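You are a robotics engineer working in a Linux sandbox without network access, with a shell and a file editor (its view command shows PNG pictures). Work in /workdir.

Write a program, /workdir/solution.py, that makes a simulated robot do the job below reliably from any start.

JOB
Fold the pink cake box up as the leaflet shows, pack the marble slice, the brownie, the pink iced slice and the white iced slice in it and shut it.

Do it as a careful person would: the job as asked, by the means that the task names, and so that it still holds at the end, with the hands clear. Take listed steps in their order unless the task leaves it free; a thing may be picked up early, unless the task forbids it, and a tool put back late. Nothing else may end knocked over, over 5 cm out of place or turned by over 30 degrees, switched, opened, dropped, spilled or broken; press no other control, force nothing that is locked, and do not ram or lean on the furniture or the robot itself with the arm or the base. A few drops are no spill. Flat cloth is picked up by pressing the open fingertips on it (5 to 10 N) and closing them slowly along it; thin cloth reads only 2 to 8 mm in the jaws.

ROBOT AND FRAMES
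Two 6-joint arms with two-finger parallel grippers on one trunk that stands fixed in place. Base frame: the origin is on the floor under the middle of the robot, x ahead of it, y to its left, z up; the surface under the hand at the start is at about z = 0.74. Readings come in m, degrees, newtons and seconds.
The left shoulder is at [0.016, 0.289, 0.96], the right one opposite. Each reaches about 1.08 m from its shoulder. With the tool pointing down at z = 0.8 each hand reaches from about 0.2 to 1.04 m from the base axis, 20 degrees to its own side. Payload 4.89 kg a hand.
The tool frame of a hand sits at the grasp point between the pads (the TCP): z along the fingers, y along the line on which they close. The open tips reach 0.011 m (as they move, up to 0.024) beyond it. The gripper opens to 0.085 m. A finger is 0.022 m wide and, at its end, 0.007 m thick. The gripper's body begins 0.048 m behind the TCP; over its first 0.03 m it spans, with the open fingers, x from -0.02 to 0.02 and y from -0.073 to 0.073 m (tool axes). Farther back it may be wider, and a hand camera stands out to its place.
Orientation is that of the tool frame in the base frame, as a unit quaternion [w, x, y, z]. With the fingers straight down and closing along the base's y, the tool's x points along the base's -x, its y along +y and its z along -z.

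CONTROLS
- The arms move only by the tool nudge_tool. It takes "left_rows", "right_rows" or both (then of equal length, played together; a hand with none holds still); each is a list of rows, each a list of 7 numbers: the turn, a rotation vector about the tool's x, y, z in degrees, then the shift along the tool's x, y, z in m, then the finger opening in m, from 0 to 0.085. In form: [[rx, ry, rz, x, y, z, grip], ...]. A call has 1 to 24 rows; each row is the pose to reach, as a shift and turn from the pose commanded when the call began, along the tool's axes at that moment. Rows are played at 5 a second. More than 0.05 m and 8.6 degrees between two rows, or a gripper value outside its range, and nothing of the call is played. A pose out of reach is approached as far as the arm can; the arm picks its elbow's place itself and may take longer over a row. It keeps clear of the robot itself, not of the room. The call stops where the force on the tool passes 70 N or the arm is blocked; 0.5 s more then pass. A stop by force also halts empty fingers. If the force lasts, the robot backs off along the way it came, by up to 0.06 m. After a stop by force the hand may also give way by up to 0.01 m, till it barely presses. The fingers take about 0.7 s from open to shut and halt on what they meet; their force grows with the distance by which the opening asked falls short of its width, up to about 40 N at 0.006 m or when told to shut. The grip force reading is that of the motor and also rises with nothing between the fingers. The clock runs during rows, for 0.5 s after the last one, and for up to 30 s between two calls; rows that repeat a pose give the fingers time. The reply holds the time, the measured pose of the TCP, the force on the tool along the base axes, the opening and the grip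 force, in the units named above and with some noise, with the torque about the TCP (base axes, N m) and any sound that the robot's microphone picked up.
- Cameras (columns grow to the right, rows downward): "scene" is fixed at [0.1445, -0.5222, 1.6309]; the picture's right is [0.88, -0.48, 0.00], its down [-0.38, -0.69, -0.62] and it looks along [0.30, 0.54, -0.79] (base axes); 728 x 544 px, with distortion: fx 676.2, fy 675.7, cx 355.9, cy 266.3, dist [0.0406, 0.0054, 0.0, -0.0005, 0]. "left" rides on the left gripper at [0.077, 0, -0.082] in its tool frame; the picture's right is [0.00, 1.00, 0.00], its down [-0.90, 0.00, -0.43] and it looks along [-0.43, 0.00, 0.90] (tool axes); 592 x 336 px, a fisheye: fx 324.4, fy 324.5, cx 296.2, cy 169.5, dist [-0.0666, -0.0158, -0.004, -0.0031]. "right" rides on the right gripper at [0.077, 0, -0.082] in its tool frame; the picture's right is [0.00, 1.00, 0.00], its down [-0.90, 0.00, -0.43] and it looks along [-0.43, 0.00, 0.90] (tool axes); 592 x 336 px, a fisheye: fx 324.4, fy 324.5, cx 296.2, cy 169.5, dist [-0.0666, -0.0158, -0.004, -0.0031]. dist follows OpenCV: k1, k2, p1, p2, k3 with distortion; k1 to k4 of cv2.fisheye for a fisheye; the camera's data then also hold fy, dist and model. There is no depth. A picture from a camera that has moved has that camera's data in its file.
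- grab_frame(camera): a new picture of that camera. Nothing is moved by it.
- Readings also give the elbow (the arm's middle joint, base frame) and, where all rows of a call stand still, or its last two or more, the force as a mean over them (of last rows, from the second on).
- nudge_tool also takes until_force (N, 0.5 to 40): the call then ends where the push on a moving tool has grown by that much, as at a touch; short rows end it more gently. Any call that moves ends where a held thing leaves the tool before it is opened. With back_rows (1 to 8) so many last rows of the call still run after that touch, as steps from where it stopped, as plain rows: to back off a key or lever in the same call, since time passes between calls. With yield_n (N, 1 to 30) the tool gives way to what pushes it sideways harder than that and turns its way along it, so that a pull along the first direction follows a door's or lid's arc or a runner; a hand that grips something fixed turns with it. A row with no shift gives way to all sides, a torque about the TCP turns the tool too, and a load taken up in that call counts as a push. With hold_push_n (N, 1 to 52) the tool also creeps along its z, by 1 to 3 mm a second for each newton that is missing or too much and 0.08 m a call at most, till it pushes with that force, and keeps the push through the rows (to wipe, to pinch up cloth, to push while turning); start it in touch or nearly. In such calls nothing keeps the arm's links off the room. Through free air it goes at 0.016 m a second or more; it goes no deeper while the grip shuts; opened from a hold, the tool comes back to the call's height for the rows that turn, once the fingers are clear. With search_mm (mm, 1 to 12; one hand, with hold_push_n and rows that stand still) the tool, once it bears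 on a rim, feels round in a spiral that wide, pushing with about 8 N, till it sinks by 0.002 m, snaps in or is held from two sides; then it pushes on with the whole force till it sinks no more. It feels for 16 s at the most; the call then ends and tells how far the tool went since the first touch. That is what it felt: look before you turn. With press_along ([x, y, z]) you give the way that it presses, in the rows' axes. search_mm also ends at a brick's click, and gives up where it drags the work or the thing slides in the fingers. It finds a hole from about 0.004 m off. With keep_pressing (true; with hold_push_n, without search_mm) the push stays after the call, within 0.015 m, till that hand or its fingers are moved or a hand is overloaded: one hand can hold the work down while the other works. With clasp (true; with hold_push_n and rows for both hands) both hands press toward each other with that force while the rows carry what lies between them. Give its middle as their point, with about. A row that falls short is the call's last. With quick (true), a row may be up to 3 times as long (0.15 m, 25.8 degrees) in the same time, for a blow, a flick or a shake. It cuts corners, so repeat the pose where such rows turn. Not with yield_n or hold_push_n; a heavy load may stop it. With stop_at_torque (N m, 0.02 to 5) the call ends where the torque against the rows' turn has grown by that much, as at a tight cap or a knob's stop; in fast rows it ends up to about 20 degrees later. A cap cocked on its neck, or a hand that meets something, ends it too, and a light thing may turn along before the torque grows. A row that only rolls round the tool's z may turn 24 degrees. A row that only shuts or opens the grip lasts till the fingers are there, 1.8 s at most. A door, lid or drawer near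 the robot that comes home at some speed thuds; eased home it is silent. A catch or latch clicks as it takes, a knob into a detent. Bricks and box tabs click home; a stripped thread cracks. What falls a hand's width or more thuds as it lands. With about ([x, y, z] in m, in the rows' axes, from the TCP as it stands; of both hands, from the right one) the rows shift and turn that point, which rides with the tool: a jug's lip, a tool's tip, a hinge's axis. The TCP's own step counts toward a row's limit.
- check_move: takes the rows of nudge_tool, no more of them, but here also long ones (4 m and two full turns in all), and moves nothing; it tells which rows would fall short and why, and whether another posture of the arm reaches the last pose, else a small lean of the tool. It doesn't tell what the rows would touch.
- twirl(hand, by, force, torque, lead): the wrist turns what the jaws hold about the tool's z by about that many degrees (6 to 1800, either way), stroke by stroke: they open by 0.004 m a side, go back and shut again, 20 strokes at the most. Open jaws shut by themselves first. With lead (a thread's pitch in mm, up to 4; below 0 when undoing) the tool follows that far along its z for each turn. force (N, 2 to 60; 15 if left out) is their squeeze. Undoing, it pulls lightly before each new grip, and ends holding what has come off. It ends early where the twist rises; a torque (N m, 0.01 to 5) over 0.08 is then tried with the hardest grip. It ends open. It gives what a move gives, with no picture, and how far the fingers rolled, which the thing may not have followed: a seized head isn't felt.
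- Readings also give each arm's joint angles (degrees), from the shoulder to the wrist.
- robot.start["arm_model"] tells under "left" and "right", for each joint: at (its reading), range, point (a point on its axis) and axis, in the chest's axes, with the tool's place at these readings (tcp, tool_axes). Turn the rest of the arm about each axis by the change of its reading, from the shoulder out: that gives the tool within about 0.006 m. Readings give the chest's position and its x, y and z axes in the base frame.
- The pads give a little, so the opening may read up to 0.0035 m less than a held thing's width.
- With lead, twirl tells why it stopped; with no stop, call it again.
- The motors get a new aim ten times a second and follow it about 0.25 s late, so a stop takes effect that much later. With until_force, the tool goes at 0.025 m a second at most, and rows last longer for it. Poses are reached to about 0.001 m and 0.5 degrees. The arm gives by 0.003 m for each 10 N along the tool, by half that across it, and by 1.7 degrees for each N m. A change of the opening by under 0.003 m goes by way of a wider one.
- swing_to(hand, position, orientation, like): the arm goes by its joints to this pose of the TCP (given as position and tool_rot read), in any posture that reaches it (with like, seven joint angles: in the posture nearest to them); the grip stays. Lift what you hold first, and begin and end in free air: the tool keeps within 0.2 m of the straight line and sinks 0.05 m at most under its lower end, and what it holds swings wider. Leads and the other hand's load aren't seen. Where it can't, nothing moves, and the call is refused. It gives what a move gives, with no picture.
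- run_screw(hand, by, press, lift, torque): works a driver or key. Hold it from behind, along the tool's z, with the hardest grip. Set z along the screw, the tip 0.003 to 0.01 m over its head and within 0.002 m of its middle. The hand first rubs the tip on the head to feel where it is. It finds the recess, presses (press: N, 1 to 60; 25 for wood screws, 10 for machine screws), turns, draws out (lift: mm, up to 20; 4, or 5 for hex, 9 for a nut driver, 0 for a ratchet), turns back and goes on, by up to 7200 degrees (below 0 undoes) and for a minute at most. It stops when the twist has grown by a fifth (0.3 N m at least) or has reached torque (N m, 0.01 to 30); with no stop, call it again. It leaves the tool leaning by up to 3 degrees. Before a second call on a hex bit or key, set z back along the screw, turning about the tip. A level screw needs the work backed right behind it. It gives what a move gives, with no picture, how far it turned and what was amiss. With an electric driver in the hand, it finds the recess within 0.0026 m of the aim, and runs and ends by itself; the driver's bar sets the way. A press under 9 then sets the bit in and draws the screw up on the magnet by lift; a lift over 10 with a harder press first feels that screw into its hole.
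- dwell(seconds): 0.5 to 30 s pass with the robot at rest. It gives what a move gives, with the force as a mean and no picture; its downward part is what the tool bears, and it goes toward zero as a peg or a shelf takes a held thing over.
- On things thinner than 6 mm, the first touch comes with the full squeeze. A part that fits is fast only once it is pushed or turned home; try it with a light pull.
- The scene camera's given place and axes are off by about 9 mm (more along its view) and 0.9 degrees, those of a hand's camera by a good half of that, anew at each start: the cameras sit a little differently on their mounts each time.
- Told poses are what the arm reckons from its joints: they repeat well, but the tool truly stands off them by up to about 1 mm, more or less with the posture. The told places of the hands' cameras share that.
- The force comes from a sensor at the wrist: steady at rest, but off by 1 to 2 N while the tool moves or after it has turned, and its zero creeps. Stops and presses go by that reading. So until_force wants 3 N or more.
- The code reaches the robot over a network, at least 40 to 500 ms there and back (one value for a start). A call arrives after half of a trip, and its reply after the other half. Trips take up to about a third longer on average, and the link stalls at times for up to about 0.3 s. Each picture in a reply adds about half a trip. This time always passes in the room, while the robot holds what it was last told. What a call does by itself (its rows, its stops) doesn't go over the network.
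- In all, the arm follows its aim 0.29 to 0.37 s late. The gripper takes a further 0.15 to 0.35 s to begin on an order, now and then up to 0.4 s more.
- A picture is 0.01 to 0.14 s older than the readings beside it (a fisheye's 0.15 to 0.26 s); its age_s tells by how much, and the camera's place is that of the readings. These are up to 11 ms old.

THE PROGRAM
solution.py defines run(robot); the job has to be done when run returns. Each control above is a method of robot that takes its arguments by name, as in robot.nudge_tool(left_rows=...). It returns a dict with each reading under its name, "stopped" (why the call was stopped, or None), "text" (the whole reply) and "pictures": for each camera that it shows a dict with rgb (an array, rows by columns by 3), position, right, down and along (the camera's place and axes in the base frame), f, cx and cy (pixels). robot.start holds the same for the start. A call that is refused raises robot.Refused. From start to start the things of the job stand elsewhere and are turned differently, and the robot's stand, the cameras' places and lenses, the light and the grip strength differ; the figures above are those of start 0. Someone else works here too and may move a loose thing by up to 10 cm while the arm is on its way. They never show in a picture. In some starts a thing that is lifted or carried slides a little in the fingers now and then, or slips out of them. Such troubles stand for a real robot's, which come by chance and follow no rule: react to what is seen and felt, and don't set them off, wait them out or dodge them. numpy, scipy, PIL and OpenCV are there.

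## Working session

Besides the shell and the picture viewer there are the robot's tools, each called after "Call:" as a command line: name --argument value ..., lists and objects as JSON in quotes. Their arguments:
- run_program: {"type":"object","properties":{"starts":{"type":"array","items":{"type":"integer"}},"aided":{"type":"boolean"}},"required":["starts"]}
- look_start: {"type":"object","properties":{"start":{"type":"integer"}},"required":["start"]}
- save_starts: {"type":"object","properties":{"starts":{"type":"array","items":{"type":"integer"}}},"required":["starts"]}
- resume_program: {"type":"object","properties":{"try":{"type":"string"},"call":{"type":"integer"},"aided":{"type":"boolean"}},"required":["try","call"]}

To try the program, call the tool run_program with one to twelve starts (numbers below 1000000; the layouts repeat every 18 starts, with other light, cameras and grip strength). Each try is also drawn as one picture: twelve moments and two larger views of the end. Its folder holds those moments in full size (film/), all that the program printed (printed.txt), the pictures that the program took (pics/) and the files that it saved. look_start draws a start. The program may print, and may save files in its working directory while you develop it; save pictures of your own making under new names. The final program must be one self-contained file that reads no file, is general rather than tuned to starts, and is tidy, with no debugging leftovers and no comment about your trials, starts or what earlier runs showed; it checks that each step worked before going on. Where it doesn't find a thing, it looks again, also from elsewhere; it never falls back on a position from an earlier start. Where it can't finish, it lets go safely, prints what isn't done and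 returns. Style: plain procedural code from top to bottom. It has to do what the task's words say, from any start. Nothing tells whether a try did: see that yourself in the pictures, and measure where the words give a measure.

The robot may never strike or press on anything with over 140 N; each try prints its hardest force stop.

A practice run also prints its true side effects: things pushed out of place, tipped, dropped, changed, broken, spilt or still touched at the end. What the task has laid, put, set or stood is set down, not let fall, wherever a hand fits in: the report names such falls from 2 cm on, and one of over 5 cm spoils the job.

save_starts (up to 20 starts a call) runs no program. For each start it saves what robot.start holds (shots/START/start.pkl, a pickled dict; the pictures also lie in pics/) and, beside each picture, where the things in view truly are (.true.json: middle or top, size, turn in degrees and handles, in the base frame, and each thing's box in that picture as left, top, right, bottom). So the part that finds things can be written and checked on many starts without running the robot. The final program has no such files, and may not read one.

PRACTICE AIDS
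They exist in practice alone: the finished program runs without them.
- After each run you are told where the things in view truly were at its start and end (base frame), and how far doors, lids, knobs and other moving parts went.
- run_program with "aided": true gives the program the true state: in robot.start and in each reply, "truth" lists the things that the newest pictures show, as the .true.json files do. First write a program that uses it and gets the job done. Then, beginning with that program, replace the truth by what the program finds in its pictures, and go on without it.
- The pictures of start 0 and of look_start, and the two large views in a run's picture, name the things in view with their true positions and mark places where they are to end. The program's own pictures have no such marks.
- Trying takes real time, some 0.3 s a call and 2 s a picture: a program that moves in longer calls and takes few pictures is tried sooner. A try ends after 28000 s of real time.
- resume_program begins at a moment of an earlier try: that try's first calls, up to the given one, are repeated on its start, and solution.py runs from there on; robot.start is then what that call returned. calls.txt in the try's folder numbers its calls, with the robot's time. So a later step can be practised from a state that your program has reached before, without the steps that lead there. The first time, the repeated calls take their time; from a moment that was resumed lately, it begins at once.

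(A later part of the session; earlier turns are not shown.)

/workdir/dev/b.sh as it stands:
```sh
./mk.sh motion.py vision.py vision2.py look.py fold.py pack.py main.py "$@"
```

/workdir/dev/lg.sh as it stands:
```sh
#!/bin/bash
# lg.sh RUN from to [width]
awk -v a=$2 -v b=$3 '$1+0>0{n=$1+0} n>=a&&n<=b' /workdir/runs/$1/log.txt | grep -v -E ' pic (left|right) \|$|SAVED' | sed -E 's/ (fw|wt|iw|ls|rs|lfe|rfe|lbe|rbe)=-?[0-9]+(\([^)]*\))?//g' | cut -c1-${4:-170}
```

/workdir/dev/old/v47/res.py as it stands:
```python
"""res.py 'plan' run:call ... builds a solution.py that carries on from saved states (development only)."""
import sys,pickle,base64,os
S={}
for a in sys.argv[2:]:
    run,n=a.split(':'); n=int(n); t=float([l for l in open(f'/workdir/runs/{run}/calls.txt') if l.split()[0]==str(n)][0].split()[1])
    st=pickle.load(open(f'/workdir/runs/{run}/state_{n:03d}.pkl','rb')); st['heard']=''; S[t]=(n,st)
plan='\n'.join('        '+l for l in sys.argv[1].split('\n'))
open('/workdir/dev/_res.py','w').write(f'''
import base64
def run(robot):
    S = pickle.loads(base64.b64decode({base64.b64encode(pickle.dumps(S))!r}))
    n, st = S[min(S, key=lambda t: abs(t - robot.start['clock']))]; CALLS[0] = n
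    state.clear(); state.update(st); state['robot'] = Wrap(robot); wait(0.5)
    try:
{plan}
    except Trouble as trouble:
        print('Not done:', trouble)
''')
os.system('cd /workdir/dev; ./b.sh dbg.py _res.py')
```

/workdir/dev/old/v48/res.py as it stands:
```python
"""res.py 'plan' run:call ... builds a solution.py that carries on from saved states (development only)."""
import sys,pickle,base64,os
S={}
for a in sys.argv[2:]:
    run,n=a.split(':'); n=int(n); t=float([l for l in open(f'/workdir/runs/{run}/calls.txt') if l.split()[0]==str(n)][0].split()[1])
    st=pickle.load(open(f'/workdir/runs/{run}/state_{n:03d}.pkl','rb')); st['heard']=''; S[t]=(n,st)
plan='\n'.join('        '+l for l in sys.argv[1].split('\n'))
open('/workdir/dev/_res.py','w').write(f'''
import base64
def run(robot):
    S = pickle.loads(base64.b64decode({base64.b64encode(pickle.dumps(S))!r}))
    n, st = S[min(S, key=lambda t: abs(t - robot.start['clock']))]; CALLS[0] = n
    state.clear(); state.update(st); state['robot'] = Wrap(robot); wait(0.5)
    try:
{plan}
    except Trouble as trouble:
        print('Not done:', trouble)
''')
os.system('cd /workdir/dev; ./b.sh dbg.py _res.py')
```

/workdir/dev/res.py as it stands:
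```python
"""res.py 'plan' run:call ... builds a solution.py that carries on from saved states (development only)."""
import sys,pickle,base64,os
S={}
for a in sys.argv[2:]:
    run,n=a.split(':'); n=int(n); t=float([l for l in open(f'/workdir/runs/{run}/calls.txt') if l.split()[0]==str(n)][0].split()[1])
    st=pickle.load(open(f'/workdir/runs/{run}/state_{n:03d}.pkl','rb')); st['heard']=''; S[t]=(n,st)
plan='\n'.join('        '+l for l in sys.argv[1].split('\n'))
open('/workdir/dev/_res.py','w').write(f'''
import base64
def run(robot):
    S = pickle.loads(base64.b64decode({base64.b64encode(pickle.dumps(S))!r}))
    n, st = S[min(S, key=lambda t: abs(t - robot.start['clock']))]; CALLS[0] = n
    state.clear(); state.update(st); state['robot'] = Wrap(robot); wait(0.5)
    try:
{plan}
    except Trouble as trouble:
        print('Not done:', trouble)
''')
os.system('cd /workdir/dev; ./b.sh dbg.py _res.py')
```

Call:
run_program --starts '[29,31,34,36,37,38]' --aided true

```text
start 29: the program ran to its end; ended at 554 s after 314 calls; force stops 1, the hardest at 70 N; side effects: none; picture: runs/057_start29/film.png
truly, at the start (base frame, m): pink cake box middle [0.389, 0.154, 0.741], turned -95.0 degrees; marble slice middle [0.345, -0.174, 0.755], turned -33.0 degrees; pink cake box inside top [0.391, 0.154, 0.742], turned -95.0 degrees; brownie middle [0.416, -0.219, 0.755], turned -33.0 degrees; pink iced slice middle [0.469, -0.135, 0.755], turned -33.0 degrees; white iced slice middle [0.399, -0.089, 0.755], turned -33.0 degrees; pink cake box left lid wing middle [0.58, 0.248, 0.741], turned to 0.0 degrees (shut 90.0, open 0.0); pink cake box lid middle [0.566, 0.137, 0.741], turned to 0.0 degrees (shut 90.0, open 0.0); pink cake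 box lid flap middle [0.649, 0.129, 0.741], turned to -0.0 degrees (shut 90.0, open 0.0); pink cake box back wall middle [0.48, 0.145, 0.741], turned to -0.0 degrees (shut 90.0, open 0.0); pink cake box left back ear middle [0.491, 0.266, 0.741], turned to 0.0 degrees (shut 90.0, open 0.0); box leaflet middle [0.868, 0.215, 0.873], turned -91.0 degrees; pink cake box right lid wing middle [0.559, 0.025, 0.741], turned to 0.0 degrees (shut 90.0, open 0.0); pink cake box left side middle [0.401, 0.275, 0.741], turned to -0.0 degrees (shut 90.0, open 0.0); pink cake box right back ear middle [0.467, 0.024, 0.741], turned to 0.0 degrees (shut 90.0, open 0.0); pink cake box right side middle [0.378, 0.032, 0.741], turned to -0.0 degrees (shut 90.0, open 0.0)
truly, at the end (base frame, m): pink cake box right lid wing middle [0.436, 0.089, 0.774], turned to 93.7 degrees (shut 90.0, open 0.0); pink cake box left lid wing middle [0.441, 0.271, 0.773], turned to 93.1 degrees (shut 90.0, open 0.0); pink cake box lid middle [0.442, 0.18, 0.793], turned to 92.2 degrees (shut 90.0, open 0.0); pink cake box right side middle [0.434, 0.084, 0.767], turned to 89.4 degrees (shut 90.0, open 0.0); pink cake box left side middle [0.439, 0.276, 0.767], turned to 89.4 degrees (shut 90.0, open 0.0); pink cake box back wall middle [0.502, 0.178, 0.767], turned to 87.7 degrees (shut 90.0, open 0.0); pink cake box wall top middle [0.374, 0.181, 0.793], turned to 85.4 degrees (shut 90.0, open 0.0); pink cake box left front ear middle [0.375, 0.248, 0.767], turned to 89.6 degrees (shut 90.0, open 0.0); pink cake box lid flap middle [0.38, 0.181, 0.771], turned to 87.7 degrees (shut 90.0, open 0.0); pink cake box inner wall middle [0.376, 0.181, 0.768], turned to 93.8 degrees (shut 90.0, open 0.0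); pink cake box front wall middle [0.371, 0.181, 0.767], turned to 89.5 degrees (shut 90.0, open 0.0); cake finger tray middle [0.407, -0.154, 0.745], turned -33.0 degrees; box leaflet middle [0.868, 0.215, 0.873], turned -91.0 degrees
truly, parts that move: pink cake box left lid wing turns from 90 (shut) to 0 (open) degrees: 0 at the start, -0.1 to 159.9 on the way, 93.1 at the end; pink cake box lid turns from 90 (shut) to 0 (open) degrees: 0 at the start, -0.9 to 92.7 on the way, 92.2 at the end; pink cake box lid flap turns from 90 (shut) to 0 (open) degrees: -0 at the start, -0.1 to 124.5 on the way, 87.7 at the end; pink cake box back wall turns from 90 (shut) to 0 (open) degrees: -0 at the start, -2.4 to 87.7 on the way, 87.7 at the end; pink cake box left back ear turns from 90 (shut) to 0 (open) degrees: 0 at the start, -8.7 to 155.6 on the way, 89.5 at the end; pink cake box right lid wing turns from 90 (shut) to 0 (open) degrees: 0 at the start, 0 to 160.8 on the way, 93.7 at the end; pink cake box left side turns from 90 (shut) to 0 (open) degrees: -0 at the start, -0 to 142 on the way, 89.4 at the end; pink cake box right back ear turns from 90 (shut) to 0 (open) degrees: 0 at the start, -8.5 to 155.3 on the way, 89.5 at the end

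start 31: the program ran to its end; ended at 501 s after 264 calls; force stops 0; side effects: marble slice was let fall 4 cm into its place; picture: runs/057_start31/film.png
truly, at the start (base frame, m): pink cake box middle [0.45, 0.186, 0.741], turned -93.0 degrees; marble slice middle [0.475, -0.18, 0.755], turned -12.0 degrees; pink cake box inside top [0.451, 0.185, 0.742], turned -93.0 degrees; brownie middle [0.558, -0.197, 0.755], turned -12.0 degrees; pink iced slice middle [0.578, -0.099, 0.755], turned -12.0 degrees; white iced slice middle [0.496, -0.082, 0.755], turned -12.0 degrees; pink cake box lid flap middle [0.71, 0.172, 0.741], turned to -0.0 degrees (shut 90.0, open 0.0); pink cake box lid middle [0.628, 0.176, 0.741], turned to -0.0 degrees (shut 90.0, open 0.0); pink cake box left lid wing middle [0.637, 0.288, 0.741], turned to 0.0 degrees (shut 90.0, open 0.0); pink cake box back wall middle [0.541, 0.181, 0.741], turned to -0.0 degrees (shut 90.0, open 0.0); pink cake box right lid wing middle [0.625, 0.064, 0.741], turned to 0.0 degrees (shut 90.0, open 0.0); pink cake box left back ear middle [0.546, 0.302, 0.741], turned to 0.0 degrees (shut 90.0, open 0.0); cake finger tray middle [0.527, -0.14, 0.745], turned -12.0 degrees; pink cake box right back ear middle [0.533, 0.059, 0.741], turned to 0.0 degrees (shut 90.0, open 0.0); box leaflet middle [0.961, 0.283, 0.873], turned -89.0 degrees; pink cake box left side middle [0.457, 0.307, 0.741], turned to -0.0 degrees (shut 90.0, open 0.0)
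truly, at the end (base frame, m): pink cake box middle [0.419, 0.187, 0.741], turned -90.0 degrees; marble slice middle [0.507, -0.158, 0.755], turned -2.0 degrees; pink cake box inside top [0.42, 0.187, 0.742], turned -90.0 degrees; brownie middle [0.558, -0.197, 0.755], turned -12.0 degrees; pink iced slice middle [0.578, -0.099, 0.755], turned -12.0 degrees; white iced slice middle [0.496, -0.084, 0.755], turned -13.0 degrees; cake finger tray middle [0.527, -0.14, 0.745], turned -12.0 degrees; pink cake box right lid wing middle [0.563, 0.096, 0.829], turned to 95.4 degrees (shut 90.0, open 0.0); pink cake box left lid wing middle [0.563, 0.278, 0.829], turned to 94.4 degrees (shut 90.0, open 0.0); pink cake box right side middle [0.419, 0.09, 0.767], turned to 89.1 degrees (shut 90.0, open 0.0); pink cake box right back ear middle [0.482, 0.118, 0.767], turned to 88.4 degrees (shut 90.0, open 0.0); pink cake box left side middle [0.419, 0.283, 0.767], turned to 89.1 degrees (shut 90.0, open 0.0); pink cake box left back ear middle [0.482, 0.255, 0.767], turned to 88.7 degrees (shut 90.0, open 0.0); pink cake box lid flap middle [0.613, 0.187, 0.87], turned to 69.8 degrees (shut 90.0, open 0.0); pink cake box lid middle [0.572, 0.187, 0.811], turned to 0.2 degrees (shut 90.0, open 0.0); pink cake box back wall middle [0.504, 0.187, 0.757], turned to 38.2 degrees (shut 90.0, open 0.0)
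truly, parts that move: pink cake box lid flap turns from 90 (shut) to 0 (open) degrees: -0 at the start, -0.1 to 124 on the way, 69.8 at the end; pink cake box lid turns from 90 (shut) to 0 (open) degrees: -0 at the start, -0.9 to 11.2 on the way, 0.2 at the end; pink cake box left lid wing turns from 90 (shut) to 0 (open) degrees: 0 at the start, 0 to 160.8 on the way, 94.4 at the end; pink cake box back wall turns from 90 (shut) to 0 (open) degrees: -0 at the start, -2.4 to 39.8 on the way, 38.2 at the end; pink cake box right lid wing turns from 90 (shut) to 0 (open) degrees: 0 at the start, 0 to 162 on the way, 95.4 at the end; pink cake box left back ear turns from 90 (shut) to 0 (open) degrees: 0 at the start, -9.2 to 156.4 on the way, 88.7 at the end; pink cake box right back ear turns from 90 (shut) to 0 (open) degrees: 0 at the start, -7.6 to 153.4 on the way, 88.4 at the end; pink cake box left side turns from 90 (shut) to 0 (open) degrees: -0 at the start, -0 to 142.2 on the way, 89.1 at the end
Stopped: the marble slice is not in the box. Not done: pack the slices, shut the box.

start 34: the program ran to its end; ended at 552 s after 320 calls; force stops 0; side effects: none; picture: runs/057_start34/film.png
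truly, at the start (base frame, m): pink cake box middle [0.357, 0.141, 0.741], turned -58.0 degrees; marble slice middle [0.343, -0.175, 0.755], turned -115.0 degrees; pink cake box inside top [0.358, 0.142, 0.742], turned -58.0 degrees; brownie middle [0.307, -0.251, 0.755], turned -115.0 degrees; pink iced slice middle [0.397, -0.294, 0.755], turned -115.0 degrees; white iced slice middle [0.433, -0.218, 0.755], turned -115.0 degrees; pink cake box right lid wing middle [0.57, 0.141, 0.741], turned to 0.0 degrees (shut 90.0, open 0.0); pink cake box right back ear middle [0.497, 0.085, 0.741], turned to 0.0 degrees (shut 90.0, open 0.0); pink cake box lid middle [0.508, 0.234, 0.741], turned to -0.0 degrees (shut 90.0, open 0.0); cake finger tray middle [0.37, -0.234, 0.745], turned -115.0 degrees; pink cake box back wall middle [0.434, 0.189, 0.741], turned to -0.0 degrees (shut 90.0, open 0.0); pink cake box right side middle [0.42, 0.037, 0.741], turned to -0.0 degrees (shut 90.0, open 0.0); pink cake box lid flap middle [0.579, 0.278, 0.741], turned to -0.0 degrees (shut 90.0, open 0.0); box leaflet middle [0.851, 0.223, 0.873], turned -92.0 degrees; pink cake box left lid wing middle [0.452, 0.332, 0.741], turned to 0.0 degrees (shut 90.0, open 0.0); pink cake box right front ear middle [0.342, -0.01, 0.741], turned to -0.0 degrees (shut 90.0, open 0.0)
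truly, at the end (base frame, m): pink cake box right lid wing middle [0.426, 0.049, 0.773], turned to 93.6 degrees (shut 90.0, open 0.0); pink cake box left lid wing middle [0.425, 0.231, 0.773], turned to 93.9 degrees (shut 90.0, open 0.0); pink cake box lid middle [0.429, 0.14, 0.793], turned to 92.4 degrees (shut 90.0, open 0.0); pink cake box right side middle [0.424, 0.044, 0.767], turned to 89.4 degrees (shut 90.0, open 0.0); pink cake box left side middle [0.423, 0.236, 0.767], turned to 89.4 degrees (shut 90.0, open 0.0); pink cake box back wall middle [0.489, 0.14, 0.767], turned to 87.7 degrees (shut 90.0, open 0.0); pink cake box wall top middle [0.361, 0.14, 0.793], turned to 86.6 degrees (shut 90.0, open 0.0); pink cake box left front ear middle [0.361, 0.207, 0.767], turned to 89.6 degrees (shut 90.0, open 0.0); pink cake box lid flap middle [0.367, 0.14, 0.771], turned to 87.4 degrees (shut 90.0, open 0.0); pink cake box inner wall middle [0.364, 0.14, 0.768], turned to 92.6 degrees (shut 90.0, open 0.0); pink cake box front wall middle [0.359, 0.14, 0.767], turned to 89.5 degrees (shut 90.0, open 0.0); cake finger tray middle [0.37, -0.234, 0.745], turned -115.0 degrees; box leaflet middle [0.851, 0.223, 0.873], turned -92.0 degrees
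truly, parts that move: pink cake box right lid wing turns from 90 (shut) to 0 (open) degrees: 0 at the start, 0 to 160.7 on the way, 93.6 at the end; pink cake box right back ear turns from 90 (shut) to 0 (open) degrees: 0 at the start, -7 to 156 on the way, 89.5 at the end; pink cake box lid turns from 90 (shut) to 0 (open) degrees: -0 at the start, -0.4 to 92.8 on the way, 92.4 at the end; pink cake box back wall turns from 90 (shut) to 0 (open) degrees: -0 at the start, -2.4 to 87.7 on the way, 87.7 at the end; pink cake box right side turns from 90 (shut) to 0 (open) degrees: -0 at the start, -0 to 141.1 on the way, 89.4 at the end; pink cake box lid flap turns from 90 (shut) to 0 (open) degrees: -0 at the start, -0.1 to 123.1 on the way, 87.4 at the end; pink cake box left lid wing turns from 90 (shut) to 0 (open) degrees: 0 at the start, 0 to 161.2 on the way, 93.9 at the end; pink cake box right front ear turns from 90 (shut) to 0 (open) degrees: -0 at the start, -7 to 148.3 on the way, 89.6 at the end

start 36: the program ran to its end; ended at 591 s after 310 calls; force stops 0; side effects: none; picture: runs/057_start36/film.png
truly, at the start (base frame, m): pink cake box middle [0.409, 0.124, 0.741], turned -104.0 degrees; marble slice middle [0.393, -0.275, 0.755], turned -45.0 degrees; pink cake box inside top [0.41, 0.124, 0.742], turned -104.0 degrees; brownie middle [0.453, -0.334, 0.755], turned -45.0 degrees; pink iced slice middle [0.523, -0.262, 0.755], turned -45.0 degrees; white iced slice middle [0.463, -0.203, 0.755], turned -45.0 degrees; pink cake box lid middle [0.581, 0.08, 0.741], turned to -0.0 degrees (shut 90.0, open 0.0); pink cake box back wall middle [0.497, 0.102, 0.741], turned to -0.0 degrees (shut 90.0, open 0.0); pink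 cake box left lid wing middle [0.613, 0.188, 0.741], turned to 0.0 degrees (shut 90.0, open 0.0); pink cake box lid flap middle [0.662, 0.059, 0.741], turned to -0.0 degrees (shut 90.0, open 0.0); pink cake box left back ear middle [0.527, 0.22, 0.741], turned to 0.0 degrees (shut 90.0, open 0.0); pink cake box right lid wing middle [0.556, -0.03, 0.741], turned to 0.0 degrees (shut 90.0, open 0.0); pink cake box right back ear middle [0.466, -0.016, 0.741], turned to 0.0 degrees (shut 90.0, open 0.0); cake finger tray middle [0.458, -0.268, 0.745], turned -45.0 degrees; pink cake box left side middle [0.44, 0.243, 0.741], turned to -0.0 degrees (shut 90.0, open 0.0); pink cake box right side middle [0.379, 0.006, 0.741], turned to 0.0 degrees (shut 90.0, open 0.0)
truly, at the end (base frame, m): pink cake box right lid wing middle [0.417, 0.05, 0.773], turned to 93.5 degrees (shut 90.0, open 0.0); pink cake box left lid wing middle [0.417, 0.233, 0.773], turned to 93.6 degrees (shut 90.0, open 0.0); pink cake box lid middle [0.421, 0.142, 0.793], turned to 92.6 degrees (shut 90.0, open 0.0); pink cake box right side middle [0.415, 0.045, 0.767], turned to 89.5 degrees (shut 90.0, open 0.0); pink cake box left side middle [0.415, 0.238, 0.767], turned to 89.5 degrees (shut 90.0, open 0.0); pink cake box wall top middle [0.353, 0.142, 0.793], turned to 84.2 degrees (shut 90.0, open 0.0); pink cake box back wall middle [0.481, 0.142, 0.767], turned to 87.7 degrees (shut 90.0, open 0.0); pink cake box inner wall middle [0.355, 0.142, 0.768], turned to 95.0 degrees (shut 90.0, open 0.0); pink cake box front wall middle [0.35, 0.142, 0.767], turned to 89.5 degrees (shut 90.0, open 0.0); cake finger tray middle [0.458, -0.268, 0.745], turned -45.0 degrees
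truly, parts that move: pink cake box lid turns from 90 (shut) to 0 (open) degrees: -0 at the start, -0.7 to 92.8 on the way, 92.6 at the end; pink cake box back wall turns from 90 (shut) to 0 (open) degrees: -0 at the start, -2.4 to 87.7 on the way, 87.7 at the end; pink cake box left lid wing turns from 90 (shut) to 0 (open) degrees: 0 at the start, -0.1 to 160.3 on the way, 93.6 at the end; pink cake box lid flap turns from 90 (shut) to 0 (open) degrees: -0 at the start, -0.2 to 125 on the way, 87.2 at the end; pink cake box left back ear turns from 90 (shut) to 0 (open) degrees: 0 at the start, -9 to 157.2 on the way, 89.5 at the end; pink cake box right lid wing turns from 90 (shut) to 0 (open) degrees: 0 at the start, 0 to 160.1 on the way, 93.5 at the end; pink cake box right back ear turns from 90 (shut) to 0 (open) degrees: 0 at the start, -8 to 156.8 on the way, 89.5 at the end; pink cake box left side turns from 90 (shut) to 0 (open) degrees: -0 at the start, -0 to 142.1 on the way, 89.5 at the end

start 37: the program ran to its end; ended at 537 s after 308 calls; force stops 0; side effects: none; picture: runs/057_start37/film.png
truly, at the start (base frame, m): pink cake box middle [0.379, 0.144, 0.741], turned -96.0 degrees; marble slice middle [0.378, -0.107, 0.755], turned -161.0 degrees; pink cake box inside top [0.381, 0.143, 0.742], turned -96.0 degrees; brownie middle [0.299, -0.134, 0.755], turned -161.0 degrees; pink iced slice middle [0.331, -0.229, 0.755], turned -161.0 degrees; white iced slice middle [0.411, -0.202, 0.755], turned -161.0 degrees; pink cake box lid middle [0.556, 0.125, 0.741], turned to 0.0 degrees (shut 90.0, open 0.0); pink cake box back wall middle [0.47, 0.134, 0.741], turned to -0.0 degrees (shut 90.0, open 0.0);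 pink cake box lid flap middle [0.639, 0.117, 0.741], turned to -0.0 degrees (shut 90.0, open 0.0); pink cake box right lid wing middle [0.548, 0.013, 0.741], turned to 0.0 degrees (shut 90.0, open 0.0); pink cake box left lid wing middle [0.571, 0.236, 0.741], turned to 0.0 degrees (shut 90.0, open 0.0); pink cake box right back ear middle [0.456, 0.013, 0.741], turned to 0.0 degrees (shut 90.0, open 0.0); pink cake box left back ear middle [0.481, 0.255, 0.741], turned to 0.0 degrees (shut 90.0, open 0.0); pink cake box right side middle [0.367, 0.022, 0.741], turned to -0.0 degrees (shut 90.0, open 0.0); pink cake box left side middle [0.392, 0.265, 0.741], turned to -0.0 degrees (shut 90.0, open 0.0); box leaflet middle [0.864, 0.23, 0.873], turned -86.0 degrees
truly, at the end (base frame, m): pink cake box right lid wing middle [0.436, 0.068, 0.773], turned to 93.6 degrees (shut 90.0, open 0.0); pink cake box left lid wing middle [0.441, 0.251, 0.773], turned to 93.4 degrees (shut 90.0, open 0.0); pink cake box lid middle [0.441, 0.159, 0.793], turned to 92.3 degrees (shut 90.0, open 0.0); pink cake box right side middle [0.433, 0.063, 0.767], turned to 89.4 degrees (shut 90.0, open 0.0); pink cake box left side middle [0.438, 0.256, 0.767], turned to 89.4 degrees (shut 90.0, open 0.0); pink cake box wall top middle [0.373, 0.161, 0.793], turned to 85.6 degrees (shut 90.0, open 0.0); pink cake box back wall middle [0.502, 0.158, 0.767], turned to 87.7 degrees (shut 90.0, open 0.0); pink cake box inner wall middle [0.376, 0.161, 0.768], turned to 93.6 degrees (shut 90.0, open 0.0); pink cake box front wall middle [0.371, 0.161, 0.767], turned to 89.5 degrees (shut 90.0, open 0.0); cake finger tray middle [0.355, -0.168, 0.745], turned -161.0 degrees; box leaflet middle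 [0.864, 0.23, 0.873], turned -86.0 degrees
truly, parts that move: pink cake box lid turns from 90 (shut) to 0 (open) degrees: 0 at the start, -1.1 to 92.8 on the way, 92.3 at the end; pink cake box back wall turns from 90 (shut) to 0 (open) degrees: -0 at the start, -2.4 to 87.7 on the way, 87.7 at the end; pink cake box lid flap turns from 90 (shut) to 0 (open) degrees: -0 at the start, -0.2 to 126 on the way, 87.5 at the end; pink cake box right lid wing turns from 90 (shut) to 0 (open) degrees: 0 at the start, 0 to 160.6 on the way, 93.6 at the end; pink cake box left lid wing turns from 90 (shut) to 0 (open) degrees: 0 at the start, -0.1 to 161.4 on the way, 93.4 at the end; pink cake box right back ear turns from 90 (shut) to 0 (open) degrees: 0 at the start, -7.9 to 157.6 on the way, 89.5 at the end; pink cake box left back ear turns from 90 (shut) to 0 (open) degrees: 0 at the start, -10.5 to 156.9 on the way, 89.5 at the end; pink cake box right side turns from 90 (shut) to 0 (open) degrees: -0 at the start, -0 to 141.6 on the way, 89.4 at the end

start 38: the program ran to its end; ended at 612 s after 312 calls; force stops 0; side effects: none; picture: runs/057_start38/film.png
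truly, at the start (base frame, m): pink cake box middle [0.513, 0.166, 0.741], turned -90.0 degrees; marble slice middle [0.541, -0.116, 0.755], turned -173.0 degrees; pink cake box inside top [0.514, 0.166, 0.742], turned -90.0 degrees; brownie middle [0.458, -0.126, 0.755], turned -173.0 degrees; pink iced slice middle [0.469, -0.225, 0.755], turned -173.0 degrees; white iced slice middle [0.553, -0.215, 0.755], turned -173.0 degrees; pink cake box left lid wing middle [0.695, 0.277, 0.741], turned to 0.0 degrees (shut 90.0, open 0.0); pink cake box left back ear middle [0.604, 0.287, 0.741], turned to 0.0 degrees (shut 90.0, open 0.0); pink cake box lid middle [0.691, 0.165, 0.741], turned to 0.0 degrees (shut 90.0, open 0.0); pink cake box lid flap middle [0.774, 0.164, 0.741], turned to -0.0 degrees (shut 90.0, open 0.0); pink cake box back wall middle [0.604, 0.165, 0.741], turned to -0.0 degrees (shut 90.0, open 0.0); box leaflet middle [0.959, 0.209, 0.873], turned -93.0 degrees; pink cake box left side middle [0.514, 0.288, 0.741], turned to -0.0 degrees (shut 90.0, open 0.0); pink cake box right lid wing middle [0.693, 0.053, 0.741], turned to 0.0 degrees (shut 90.0, open 0.0); cake finger tray middle [0.505, -0.17, 0.745], turned -173.0 degrees; pink cake box right back ear middle [0.602, 0.044, 0.741], turned to 0.0 degrees (shut 90.0, open 0.0)
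truly, at the end (base frame, m): pink cake box right lid wing middle [0.421, 0.055, 0.773], turned to 93.1 degrees (shut 90.0, open 0.0); pink cake box lid middle [0.426, 0.146, 0.793], turned to 92.3 degrees (shut 90.0, open 0.0); pink cake box left lid wing middle [0.423, 0.237, 0.773], turned to 93.3 degrees (shut 90.0, open 0.0); pink cake box right side middle [0.419, 0.05, 0.767], turned to 89.4 degrees (shut 90.0, open 0.0); pink cake box left side middle [0.421, 0.242, 0.767], turned to 89.4 degrees (shut 90.0, open 0.0); pink cake box back wall middle [0.486, 0.145, 0.767], turned to 87.7 degrees (shut 90.0, open 0.0); pink cake box wall top middle [0.357, 0.147, 0.793], turned to 84.3 degrees (shut 90.0, open 0.0); pink cake box lid flap middle [0.364, 0.147, 0.771], turned to 87.6 degrees (shut 90.0, open 0.0); pink cake box inner wall middle [0.36, 0.147, 0.768], turned to 94.9 degrees (shut 90.0, open 0.0); pink cake box front wall middle [0.355, 0.147, 0.767], turned to 89.5 degrees (shut 90.0, open 0.0); cake finger tray middle [0.505, -0.17, 0.745], turned -173.0 degrees
truly, parts that move: pink cake box left lid wing turns from 90 (shut) to 0 (open) degrees: 0 at the start, 0 to 159.7 on the way, 93.3 at the end; pink cake box left back ear turns from 90 (shut) to 0 (open) degrees: 0 at the start, -9.2 to 156.7 on the way, 89.5 at the end; pink cake box lid turns from 90 (shut) to 0 (open) degrees: 0 at the start, -0.8 to 92.6 on the way, 92.3 at the end; pink cake box lid flap turns from 90 (shut) to 0 (open) degrees: -0 at the start, -0.1 to 125.7 on the way, 87.6 at the end; pink cake box back wall turns from 90 (shut) to 0 (open) degrees: -0 at the start, -2.2 to 87.7 on the way, 87.7 at the end; pink cake box left side turns from 90 (shut) to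 0 (open) degrees: -0 at the start, -0 to 142.2 on the way, 89.4 at the end; pink cake box right lid wing turns from 90 (shut) to 0 (open) degrees: 0 at the start, 0 to 159.4 on the way, 93.1 at the end; pink cake box right back ear turns from 90 (shut) to 0 (open) degrees: 0 at the start, -8.9 to 156.8 on the way, 89.5 at the end
```

```bash
cd /workdir/dev; cp -r . /tmp/dev_057 2>/dev/null; mkdir -p old/v57; cp motion.py vision.py vision2.py look.py fold.py pack.py main.py old/v57/; ./sm.sh 057_start29 057_start31 057_start34 057_start36 057_start37 057_start38; ./lg.sh 057_start31 208 270 220
```

```text
== 057_start29 
  31: 
  36 bring_to_place/slide_blank STOP(row 7 : the force on the tool passed its limit at )
  44: 53: 71:ls=84 89:rs=84 105:lfe=81,lbe=92 121:rfe=79,rbe=91 
  144 fold_front/roll_front STOP(row 2 : the held thing left the tool; the commande)
  [154 latch_front heard: click,click] 159:fw=89,wt=90,iw=90,ls=90,lfe=90,rs=90,rfe=90 175:bw=39(-2) 187:lw=93 199:rw=95 213:flap=69 293: 314:bw=86,lid=93,flap=87
== 057_start31 Stopped: the marble slice is not in the box. Not done: pack the slices, shut the box.
  31: 40: 58:ls=84 76:rs=84 92:lfe=81,lbe=107(89) 108:rfe=79,rbe=92 
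  131 fold_front/roll_front STOP(row 2 : the held thing left the tool; the commande)
  
  133 fold_front/roll_front STOP(row 2 : the held thing left the tool; the commande)
  [142 latch_front heard: click,click] 147:fw=90,wt=90,iw=90,ls=90,lfe=90,rfe=90 156: 172:bw=39(-2) 184:lw=95 196:rw=97 210:flap=70 
  222 pack STOP(row 1 : the held thing left the tool; the commande)
 
== 057_start34 
  31: 40: 49: 58: 76:ls=83 94:rs=83 110:lfe=79,lbe=91 126:rfe=79,rbe=93(89) 
  150 fold_front/roll_front STOP(row 2 : the held thing left the tool; the commande)
  
  152 fold_front/roll_front STOP(row 4 : the held thing left the tool; the commande)
  [159 press_down heard: click,click] 165:fw=89,wt=90,iw=90,ls=90,lfe=90,rs=90,rfe=90 181:bw=37(-2) 193:lw=94 205:rw=95 219:flap=68 299: 320:bw=86,lid=93,flap=87
== 057_start36 
  31: 40: 58:ls=85 76:rs=84 92:lfe=80,lbe=93 108:rfe=80,rbe=92 
  133 fold_front/roll_front STOP(row 3 : the held thing left the tool; the commande)
  [140 press_down heard: click,click] 146:fw=89,wt=90,iw=90,ls=90,lfe=90,rs=90,rfe=90 155: 171:bw=38(-2) 183:lw=95 195:rw=95 209:flap=70 289: 310:bw=86,lid=93,flap=87
== 057_start37 
  31: 40: 58:ls=85 76:rs=84 92:lfe=79,lbe=98(89) 108:lbe=106(89),rfe=79,rbe=97(90) 
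  133 fold_front/roll_front STOP(row 2 : the held thing left the tool; the commande)
  [141 press_down heard: click,click] 147:fw=89,wt=90,iw=90,lfe=90,rs=90,rfe=90 163:bw=39(-2) 175:lw=94 187:rw=95 201:flap=70 287: 308:bw=86,lid=93,flap=87
== 057_start38 
  31: 40: 58:ls=83 76:rs=84 92:lfe=80,lbe=112(90) 108:rfe=80,rbe=103(90) [139 press_down heard: click,click] 145:fw=89,wt=90,iw=90,ls=90,lfe=90,rs=90,rfe=90 154: 170:bw=39(-2) 182:lw=94 194:rw=95 208:flap=70 291: 312:bw=86,lid=93,flap=87
208 inspect t417 |
   MATCH 2 True [605,605] [0.4191,0.188,0.0525] true at [-0.1,-1.0] bw=38(38) flap=70(70) lw=96(94) rw=98(95)
211 pack t419 L[49.6,240.2,250.3] g85.1 |
212 pack/hover_over t423 R[61.7,-358.3,74.4] g84.7 |
213 pack/hover_over t424 |
   SLICE marble slice 0.04 [0.476,-0.18,80.0] err [0.8,0.4,2.0]
215 pack/hover_over t426 R[55.9,-367.1,74.3] g84.7 |
216 pack/hover_over t427 |
   SLICE marble slice 0.04 [0.476,-0.18,78.5] err [1.0,0.5,0.5]
218 pack/pick_slice t429 R[56.3,-367.8,40.3] g80.1 |
219 pack/pick_slice t431 R[56.4,-368.0,10.8] g80.1 |
220 pack/pick_slice t434 R[56.5,-368.0,11.2] g60.1/11N HELD[-1,0,15] |
221 pack/pick_slice t435 R[56.2,-367.8,59.0] g59.6 | ms=[59,-368,40]/81/t24
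222 pack t436 STOP(row 1 : the held thing left the tool; the commande) L[49.9,240.0,250.0] g85.1 | ms=[69,-370,15]/87/t0
223 pack t437 L[49.9,240.0,250.0] g85.1 |
224 pack/hover_over t440 R[56.0,-367.9,75.6] g85.1 | ms=[87,-347,15]/88/t0
225 pack/hover_over t441 | ms=[88,-346,15]/88/t0
   SLICE marble slice 0.04 [0.505,-0.151,90.0] err [-2.5,6.5,2.0]
227 pack/hover_over t446 R[84.7,-340.0,75.5] g85.1 Fr[-7,-2,2] |
228 pack/hover_over t448 Fr[-6,-3,3] |
   SLICE marble slice 0.04 [0.507,-0.157,88.0] err [0.0,1.4,0.0]
230 pack/pick_slice t453 R[87.3,-344.7,40.3] g80.1 |
231 pack/pick_slice t455 STOP(row 4 : the force on the tool changed by as much a) R[87.7,-344.4,26.9] g80.3 | wis=[77,-271,15]/78/t0
232 pack/pick_slice t456 R[87.1,-344.8,58.7] g80.1 | wis=[77,-270,15]/78/t0
233 pack t457 L[49.9,240.0,250.0] g85.1 |
234 pack/hover_over t460 R[86.9,-345.0,75.2] g85.1 |
235 pack/hover_over t461 |
   SLICE marble slice 0.04 [0.507,-0.157,88.5] err [0.3,1.1,0.5]
237 pack/pick_slice t463 R[86.8,-345.0,40.0] g80.1 |
238 pack/pick_slice t465 STOP(row 4 : the force on the tool changed by as much a) R[87.5,-344.9,27.1] g80.1 | wis=[77,-271,15]/78/t0
239 pack/pick_slice t466 R[87.1,-345.2,57.7] g80.1 |
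240 pack t467 L[49.9,240.0,250.0] g85.1 |
241 pack/hover_over t470 R[87.0,-344.9,75.0] g85.1 |
242 pack/hover_over t471 |
   SLICE marble slice 0.04 [0.507,-0.157,89.0] err [0.4,1.1,1.0]
244 pack/pick_slice t473 R[87.5,-345.3,40.1] g80.1 |
245 pack/pick_slice t474 STOP(row 4 : the force on the tool changed by as much a) R[87.9,-344.8,27.0] g80.3 | wis=[77,-272,15]/78/t0
246 pack/pick_slice t476 R[87.3,-345.1,58.1] g80.1 |
247 pack t477 L[50.0,240.0,250.0] g85.1 |
248 pack/hover_over t479 R[87.7,-345.1,74.8] g85.1 |
249 pack/hover_over t480 |
   SLICE marble slice 0.04 [0.508,-0.157,89.5] err [0.5,1.1,1.5]
251 pack/pick_slice t482 R[87.7,-345.3,39.7] g80.1 |
252 pack/pick_slice t484 STOP(row 4 : the force on the tool changed by as much a) R[87.8,-344.7,26.9] g80.3 | wis=[77,-272,15]/77/t0
253 pack/pick_slice t485 R[87.9,-345.2,57.7] g80.1 |
254 pack t486 L[49.9,240.0,250.0] g85.1 |
255 pack/hover_over t489 R[87.8,-345.8,74.5] g85.1 |
256 pack/hover_over t490 |
   SLICE marble slice 0.04 [0.508,-0.157,89.5] err [0.5,1.1,1.5]
258 pack/pick_slice t492 R[87.8,-345.0,40.1] g80.1 |
259 pack/pick_slice t494 STOP(row 4 : the force on the tool changed by as much a) R[87.8,-344.9,27.1] g80.3 |
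260 pack/pick_slice t495 R[87.9,-344.9,57.7] g80.1 |
261 let_go/release t497 L[49.8,269.6,313.6] g85.1 |
262 let_go t498 L[49.8,269.5,313.3] g85.1 |
263 let_go/release t500 R[87.5,-345.5,128.0] g80.1 |
264 let_go t501 R[88.0,-346.4,199.9] g80.1 |
```

```bash
cd /workdir/dev; ./lg.sh 057_start29 28 54 260; grep -n "STOP" ../runs/057_start29/log.txt | head -2 | cut -c1-400
```

```text
28 make_room/inspect t33 L[50.0,100.4,250.0] g85.2 Fl[-1,2,-3] R[49.9,-100.8,250.2] g85.2 |
29 make_room/inspect t34 Fl[-1,2,-3] Fr[-3,2,1] |
   MATCH 2 True [552,552] [0.3895,0.1549,-5.4943] true at [-0.4,-0.9] 
32 bring_to_place/slide_blank t38 L[184.6,112.3,141.4] g0.0 Fl[-2,2,-3] R[9.7,-50.1,141.2] g0.0 Fr[-3,1,1] |
   MATCH 1 True [191,191] [0.3894,0.1549,-5.4637] true at [-0.3,-0.9] 
34 bring_to_place/slide_blank t39 L[185.4,111.9,4.3] g0.0 Fl[-1,2,-3] R[10.3,-50.4,4.1] g0.0 Fr[-3,2,1] |
35 bring_to_place/slide_blank t41 L[185.6,111.7,1.3] g0.0 Fl[-5,2,13] R[10.6,-50.2,1.4] g0.0 Fr[-4,-1,13] | lw=-0
36 bring_to_place/slide_blank t43 STOP(row 7 : the force on the tool passed its limit at ) L[164.7,88.6,1.6] g0.0 Fl[-2,4,0] R[-18.4,-63.4,1.6] g0.0 Fr[-3,2,3] | box=[-27,-13,1]/-3/t0 lw=0
37 let_go/release t45 L[164.9,89.0,71.6] g19.9 Fl[-1,2,-3] Fr[-3,2,1] | box=[-25,-13,1]/-4/t0
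38 bring_to_place/let_go t46 L[164.4,88.8,200.4] g19.9 Fl[-2,2,-4] | box=[-25,-12,1]/-4/t0
39 let_go/release t48 R[-18.3,-63.6,71.8] g19.9 Fr[-3,2,1] | box=[-23,-12,1]/-4/t0
40 bring_to_place/let_go t50 Fl[-1,1,-3] R[-18.0,-63.5,199.8] g19.9 |
41 bring_to_place/inspect t52 L[49.2,100.5,249.1] g85.2 Fl[0,2,-3] R[50.1,-99.6,249.6] g85.2 Fr[-3,2,1] |
42 bring_to_place/inspect t53 Fl[-1,2,-3] Fr[-3,2,1] |
   MATCH 2 True [525,526] [0.4107,0.166,-3.6371] true at [0.4,-0.9] 
45 bring_to_place/slide_blank t56 L[184.2,112.1,140.7] g0.0 Fl[-1,1,-3] R[10.0,-50.1,141.5] g0.0 Fr[-3,2,2] |
   MATCH 1 True [199,199] [0.4123,0.1666,-3.6157] true at [-1.2,-1.6] 
47 bring_to_place/slide_blank t58 L[184.7,111.7,2.9] g0.0 Fl[-2,2,-3] R[9.6,-50.0,3.6] g0.0 Fr[-3,1,1] |
48 bring_to_place/slide_blank t59 L[184.9,111.6,1.3] g0.0 Fl[-6,2,14] R[9.6,-50.3,1.3] g0.0 Fr[-4,-1,13] | lw=-0
49 bring_to_place/slide_blank t61 L[184.3,111.3,1.4] g0.0 Fl[-6,-4,13] R[8.6,-49.6,1.3] g0.0 Fr[-8,0,16] | box=[-3,-1,1]/-1/t0
50 bring_to_place/inspect t64 L[48.0,101.1,246.1] g84.8 Fl[-1,2,-3] R[50.4,-100.4,248.4] g84.8 | lw=0
51 bring_to_place/inspect t65 Fl[-1,2,-3] |
   MATCH 2 True [554,554] [0.4315,0.1776,-0.6228] true at [-0.5,-1.6] 
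54 hold_flat/hold t68 R[-1.1,-40.4,89.6] g0.0 |
45:36 bring_to_place/slide_blank t43 STOP(row 7 : the force on the tool passed its limit at ) L[164.7,88.6,1.6] g0.0 Fl[-2,4,0] R[-18.4,-63.4,1.6] g0.0 Fr[-3,2,3] | box=[-27,-13,1]/-3/t0 lw=0
76:60 crease/peel t76 STOP(row 6 : the force on the tool changed by as much a) L[0.3,163.5,0.3] g0.0 Fr[-7,-2,30] | box=[0,-1,1]/-0/t0
```

```bash
cd /workdir/dev; python3 res.py 'try:
    slide_blank()
except Blocked as b:
    print("BLOCKED", b)
print(state["reply"]["text"][:1500])
print(state["place"])' 057_start29:31; sed -n 30,38p ../runs/057_start29/calls.txt; ls ../runs/057_start29/film
```

```text
30 34.5 s grab_frame
31 34.7 s grab_frame
32 37.5 s nudge_tool
33 37.6 s grab_frame
34 39.3 s nudge_tool
35 41.0 s nudge_tool
36 43.0 s nudge_tool
37 45.1 s nudge_tool
38 46.4 s nudge_tool
00_0s.png
01_23s.png
02_52s.png
03_81s.png
04_110s.png
05_142s.png
06_179s.png
07_224s.png
08_279s.png
09_371s.png
10_460s.png
11_554s.png
```

Call:
resume_program --try "057_start29" --call 31 --aided true

```text
start 29: the program ran to its end; ended at 44 s after 6 calls; force stops 0; side effects: slice box is still touched; slice box left dust is still touched; picture: runs/058_start29/film.png
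truly, at the start (base frame, m): pink cake box middle [0.389, 0.154, 0.741], turned -95.0 degrees; marble slice middle [0.345, -0.174, 0.755], turned -33.0 degrees; pink cake box inside top [0.391, 0.154, 0.742], turned -95.0 degrees; brownie middle [0.416, -0.219, 0.755], turned -33.0 degrees; pink iced slice middle [0.469, -0.135, 0.755], turned -33.0 degrees; white iced slice middle [0.399, -0.089, 0.755], turned -33.0 degrees; pink cake box left lid wing middle [0.58, 0.248, 0.741], turned to 0.0 degrees (shut 90.0, open 0.0); pink cake box lid middle [0.566, 0.137, 0.741], turned to 0.0 degrees (shut 90.0, open 0.0); pink cake box lid flap middle [0.649, 0.129, 0.741], turned to -0.0 degrees (shut 90.0, open 0.0); pink cake box back wall middle [0.48, 0.145, 0.741], turned to -0.0 degrees (shut 90.0, open 0.0); pink cake box left back ear middle [0.491, 0.266, 0.741], turned to 0.0 degrees (shut 90.0, open 0.0); box leaflet middle [0.868, 0.215, 0.873], turned -91.0 degrees; pink cake box right lid wing middle [0.559, 0.025, 0.741], turned to 0.0 degrees (shut 90.0, open 0.0); pink cake box left side middle [0.401, 0.275, 0.741], turned to -0.0 degrees (shut 90.0, open 0.0); pink cake box right back ear middle [0.467, 0.024, 0.741], turned to 0.0 degrees (shut 90.0, open 0.0); pink cake box right side middle [0.378, 0.032, 0.741], turned to -0.0 degrees (shut 90.0, open 0.0)
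truly, at the end (base frame, m): pink cake box middle [0.429, 0.175, 0.741], turned -91.0 degrees; marble slice middle [0.345, -0.174, 0.755], turned -33.0 degrees; pink cake box inside top [0.43, 0.175, 0.742], turned -91.0 degrees; brownie middle [0.416, -0.219, 0.755], turned -33.0 degrees; pink iced slice middle [0.469, -0.135, 0.755], turned -33.0 degrees; white iced slice middle [0.399, -0.089, 0.755], turned -33.0 degrees; pink cake box left lid wing middle [0.612, 0.285, 0.741], turned to -0.1 degrees (shut 90.0, open 0.0); pink cake box right side middle [0.427, 0.053, 0.741], turned to 0.1 degrees (shut 90.0, open 0.0); pink cake box back wall middle [0.52, 0.174, 0.741], turned to 0.0 degrees (shut 90.0, open 0.0); pink cake box left back ear middle [0.521, 0.296, 0.741], turned to 0.1 degrees (shut 90.0, open 0.0); pink cake box right back ear middle [0.517, 0.052, 0.741], turned to 0.1 degrees (shut 90.0, open 0.0); pink cake box front wall middle [0.338, 0.177, 0.741], turned to -0.0 degrees (shut 90.0, open 0.0); pink cake box lid middle [0.607, 0.173, 0.741], turned to -0.0 degrees (shut 90.0, open 0.0); pink cake box right front ear middle [0.336, 0.055, 0.741], turned to -0.0 degrees (shut 90.0, open 0.0); pink cake box lid flap middle [0.69, 0.171, 0.741], turned to 0.2 degrees (shut 90.0, open 0.0); pink cake box wall top middle [0.31, 0.177, 0.741], turned to 0.0 degrees (shut 90.0, open 0.0)
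truly, parts that move: pink cake box left lid wing turns from 90 (shut) to 0 (open) degrees: 0 at the start, -0.1 to 0 on the way, -0.1 at the end; pink cake box lid turns from 90 (shut) to 0 (open) degrees: 0 at the start, 0 to 0 on the way, -0 at the end; pink cake box lid flap turns from 90 (shut) to 0 (open) degrees: -0 at the start, -0 to 0.2 on the way, 0.2 at the end; pink cake box back wall turns from 90 (shut) to 0 (open) degrees: -0 at the start, -0 to -0 on the way, 0 at the end; pink cake box left back ear turns from 90 (shut) to 0 (open) degrees: 0 at the start, 0 to 0.1 on the way, 0.1 at the end; pink cake box right lid wing turns from 90 (shut) to 0 (open) degrees: 0 at the start, 0 to 0 on the way, 0 at the end; pink cake box left side turns from 90 (shut) to 0 (open) degrees: -0 at the start, -0 to -0 on the way, -0 at the end; pink cake box right back ear turns from 90 (shut) to 0 (open) degrees: 0 at the start, 0 to 0.1 on the way, 0.1 at the end
clock: 44.2
left_position: [0.6173, 0.2883, 0.7653]
left_tool_rot: [0.003, 0.708, 0.706, -0.002]
left_ft_force: [-5.1, -3.7, 12.3]
left_torque: [-0.25, -0.34, 0.02]
left_gripper_width: 0.0
left_grip_force: 16.3
left_joint angles: [-0.4, 31.6, 0.0, 111.8, 143.6, 89.6, -90.7]
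left_elbow: [0.2829, 0.4148, 1.322]
right_position: [0.4421, 0.127, 0.7654]
right_tool_rot: [-0.001, 0.708, -0.706, -0.001]
right_ft_force: [-7.0, -0.8, 11.9]
right_torque: [-0.35, -0.26, 0.01]
right_gripper_width: 0.0
right_grip_force: 17.4
right_joint angles: [43.5, 40.5, 0.0, 94.3, 134.8, 90.0, -46.7]
right_elbow: [0.2552, -0.2249, 1.283]
left joints allow a turn about the tool's z of: [80.0, -260.0]
right joints allow a turn about the tool's z of: [220.0, -120.0]
chest position: [-0.0005, -0.0002, 0.96]
chest axes: [[1.0, 0.0, 0.0007], [0.0, 1.0, 0.0004], [-0.0007, -0.0004, 1.0]]
[0.43354242 0.17748477 0.        ]
```

```bash
cd /workdir/dev; python3 res.py 'home, goal = state["box"].copy(), state["place"].copy()
for k in range(24):
    state["place"] = (goal if k % 2 == 0 else home).copy()
    try:
        slide_blank()
    except Blocked as b:
        print(k, "BLOCKED", b, state["reply"]["text"][:900].replace("\n", " | "))
        let_go()
        inspect()
    if k % 4 == 3: inspect()' 057_start29:31
```

```text
(no output)
```

Call:
resume_program --try "057_start29" --call 31 --aided true

```text
start 29: the program ran to its end; ended at 211 s after 127 calls; force stops 0; side effects: none; picture: runs/059_start29/film.png
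truly, at the start (base frame, m): pink cake box middle [0.389, 0.154, 0.741], turned -95.0 degrees; marble slice middle [0.345, -0.174, 0.755], turned -33.0 degrees; pink cake box inside top [0.391, 0.154, 0.742], turned -95.0 degrees; brownie middle [0.416, -0.219, 0.755], turned -33.0 degrees; pink iced slice middle [0.469, -0.135, 0.755], turned -33.0 degrees; white iced slice middle [0.399, -0.089, 0.755], turned -33.0 degrees; pink cake box left lid wing middle [0.58, 0.248, 0.741], turned to 0.0 degrees (shut 90.0, open 0.0); pink cake box lid middle [0.566, 0.137, 0.741], turned to 0.0 degrees (shut 90.0, open 0.0); pink cake box lid flap middle [0.649, 0.129, 0.741], turned to -0.0 degrees (shut 90.0, open 0.0); pink cake box back wall middle [0.48, 0.145, 0.741], turned to -0.0 degrees (shut 90.0, open 0.0); pink cake box left back ear middle [0.491, 0.266, 0.741], turned to 0.0 degrees (shut 90.0, open 0.0); box leaflet middle [0.868, 0.215, 0.873], turned -91.0 degrees; pink cake box right lid wing middle [0.559, 0.025, 0.741], turned to 0.0 degrees (shut 90.0, open 0.0); pink cake box left side middle [0.401, 0.275, 0.741], turned to -0.0 degrees (shut 90.0, open 0.0); pink cake box right back ear middle [0.467, 0.024, 0.741], turned to 0.0 degrees (shut 90.0, open 0.0); pink cake box right side middle [0.378, 0.032, 0.741], turned to -0.0 degrees (shut 90.0, open 0.0)
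truly, at the end (base frame, m): pink cake box middle [0.399, 0.159, 0.741], turned -95.0 degrees; marble slice middle [0.345, -0.174, 0.755], turned -33.0 degrees; pink cake box inside top [0.4, 0.159, 0.742], turned -95.0 degrees; brownie middle [0.416, -0.219, 0.755], turned -33.0 degrees; pink iced slice middle [0.469, -0.135, 0.755], turned -33.0 degrees; white iced slice middle [0.399, -0.089, 0.755], turned -33.0 degrees; pink cake box left side middle [0.409, 0.281, 0.741], turned to 0.5 degrees (shut 90.0, open 0.0); pink cake box right side middle [0.389, 0.038, 0.741], turned to 0.3 degrees (shut 90.0, open 0.0); pink cake box left back ear middle [0.499, 0.273, 0.741], turned to 0.3 degrees (shut 90.0, open 0.0); pink cake box right back ear middle [0.479, 0.031, 0.741], turned to 0.2 degrees (shut 90.0, open 0.0); pink cake box back wall middle [0.49, 0.152, 0.741], turned to -0.0 degrees (shut 90.0, open 0.0); pink cake box left front ear middle [0.318, 0.288, 0.741], turned to 0.2 degrees (shut 90.0, open 0.0); pink cake box right front ear middle [0.298, 0.046, 0.741], turned to 0.3 degrees (shut 90.0, open 0.0); pink cake box left lid wing middle [0.589, 0.256, 0.741], turned to 0.0 degrees (shut 90.0, open 0.0); pink cake box right lid wing middle [0.57, 0.032, 0.741], turned to 0.5 degrees (shut 90.0, open 0.0); pink cake box front wall middle [0.309, 0.167, 0.741], turned to 0.0 degrees (shut 90.0, open 0.0)
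truly, parts that move: pink cake box left lid wing turns from 90 (shut) to 0 (open) degrees: 0 at the start, -0.1 to 0.1 on the way, 0 at the end; pink cake box lid turns from 90 (shut) to 0 (open) degrees: 0 at the start, 0 to 0 on the way, 0 at the end; pink cake box lid flap turns from 90 (shut) to 0 (open) degrees: -0 at the start, -0 to 0.5 on the way, 0.5 at the end; pink cake box back wall turns from 90 (shut) to 0 (open) degrees: -0 at the start, -0 to -0 on the way, -0 at the end; pink cake box left back ear turns from 90 (shut) to 0 (open) degrees: 0 at the start, 0 to 0.3 on the way, 0.3 at the end; pink cake box right lid wing turns from 90 (shut) to 0 (open) degrees: 0 at the start, 0 to 0.5 on the way, 0.5 at the end; pink cake box left side turns from 90 (shut) to 0 (open) degrees: -0 at the start, -0 to 0.5 on the way, 0.5 at the end; pink cake box right back ear turns from 90 (shut) to 0 (open) degrees: 0 at the start, 0 to 0.2 on the way, 0.2 at the end
```

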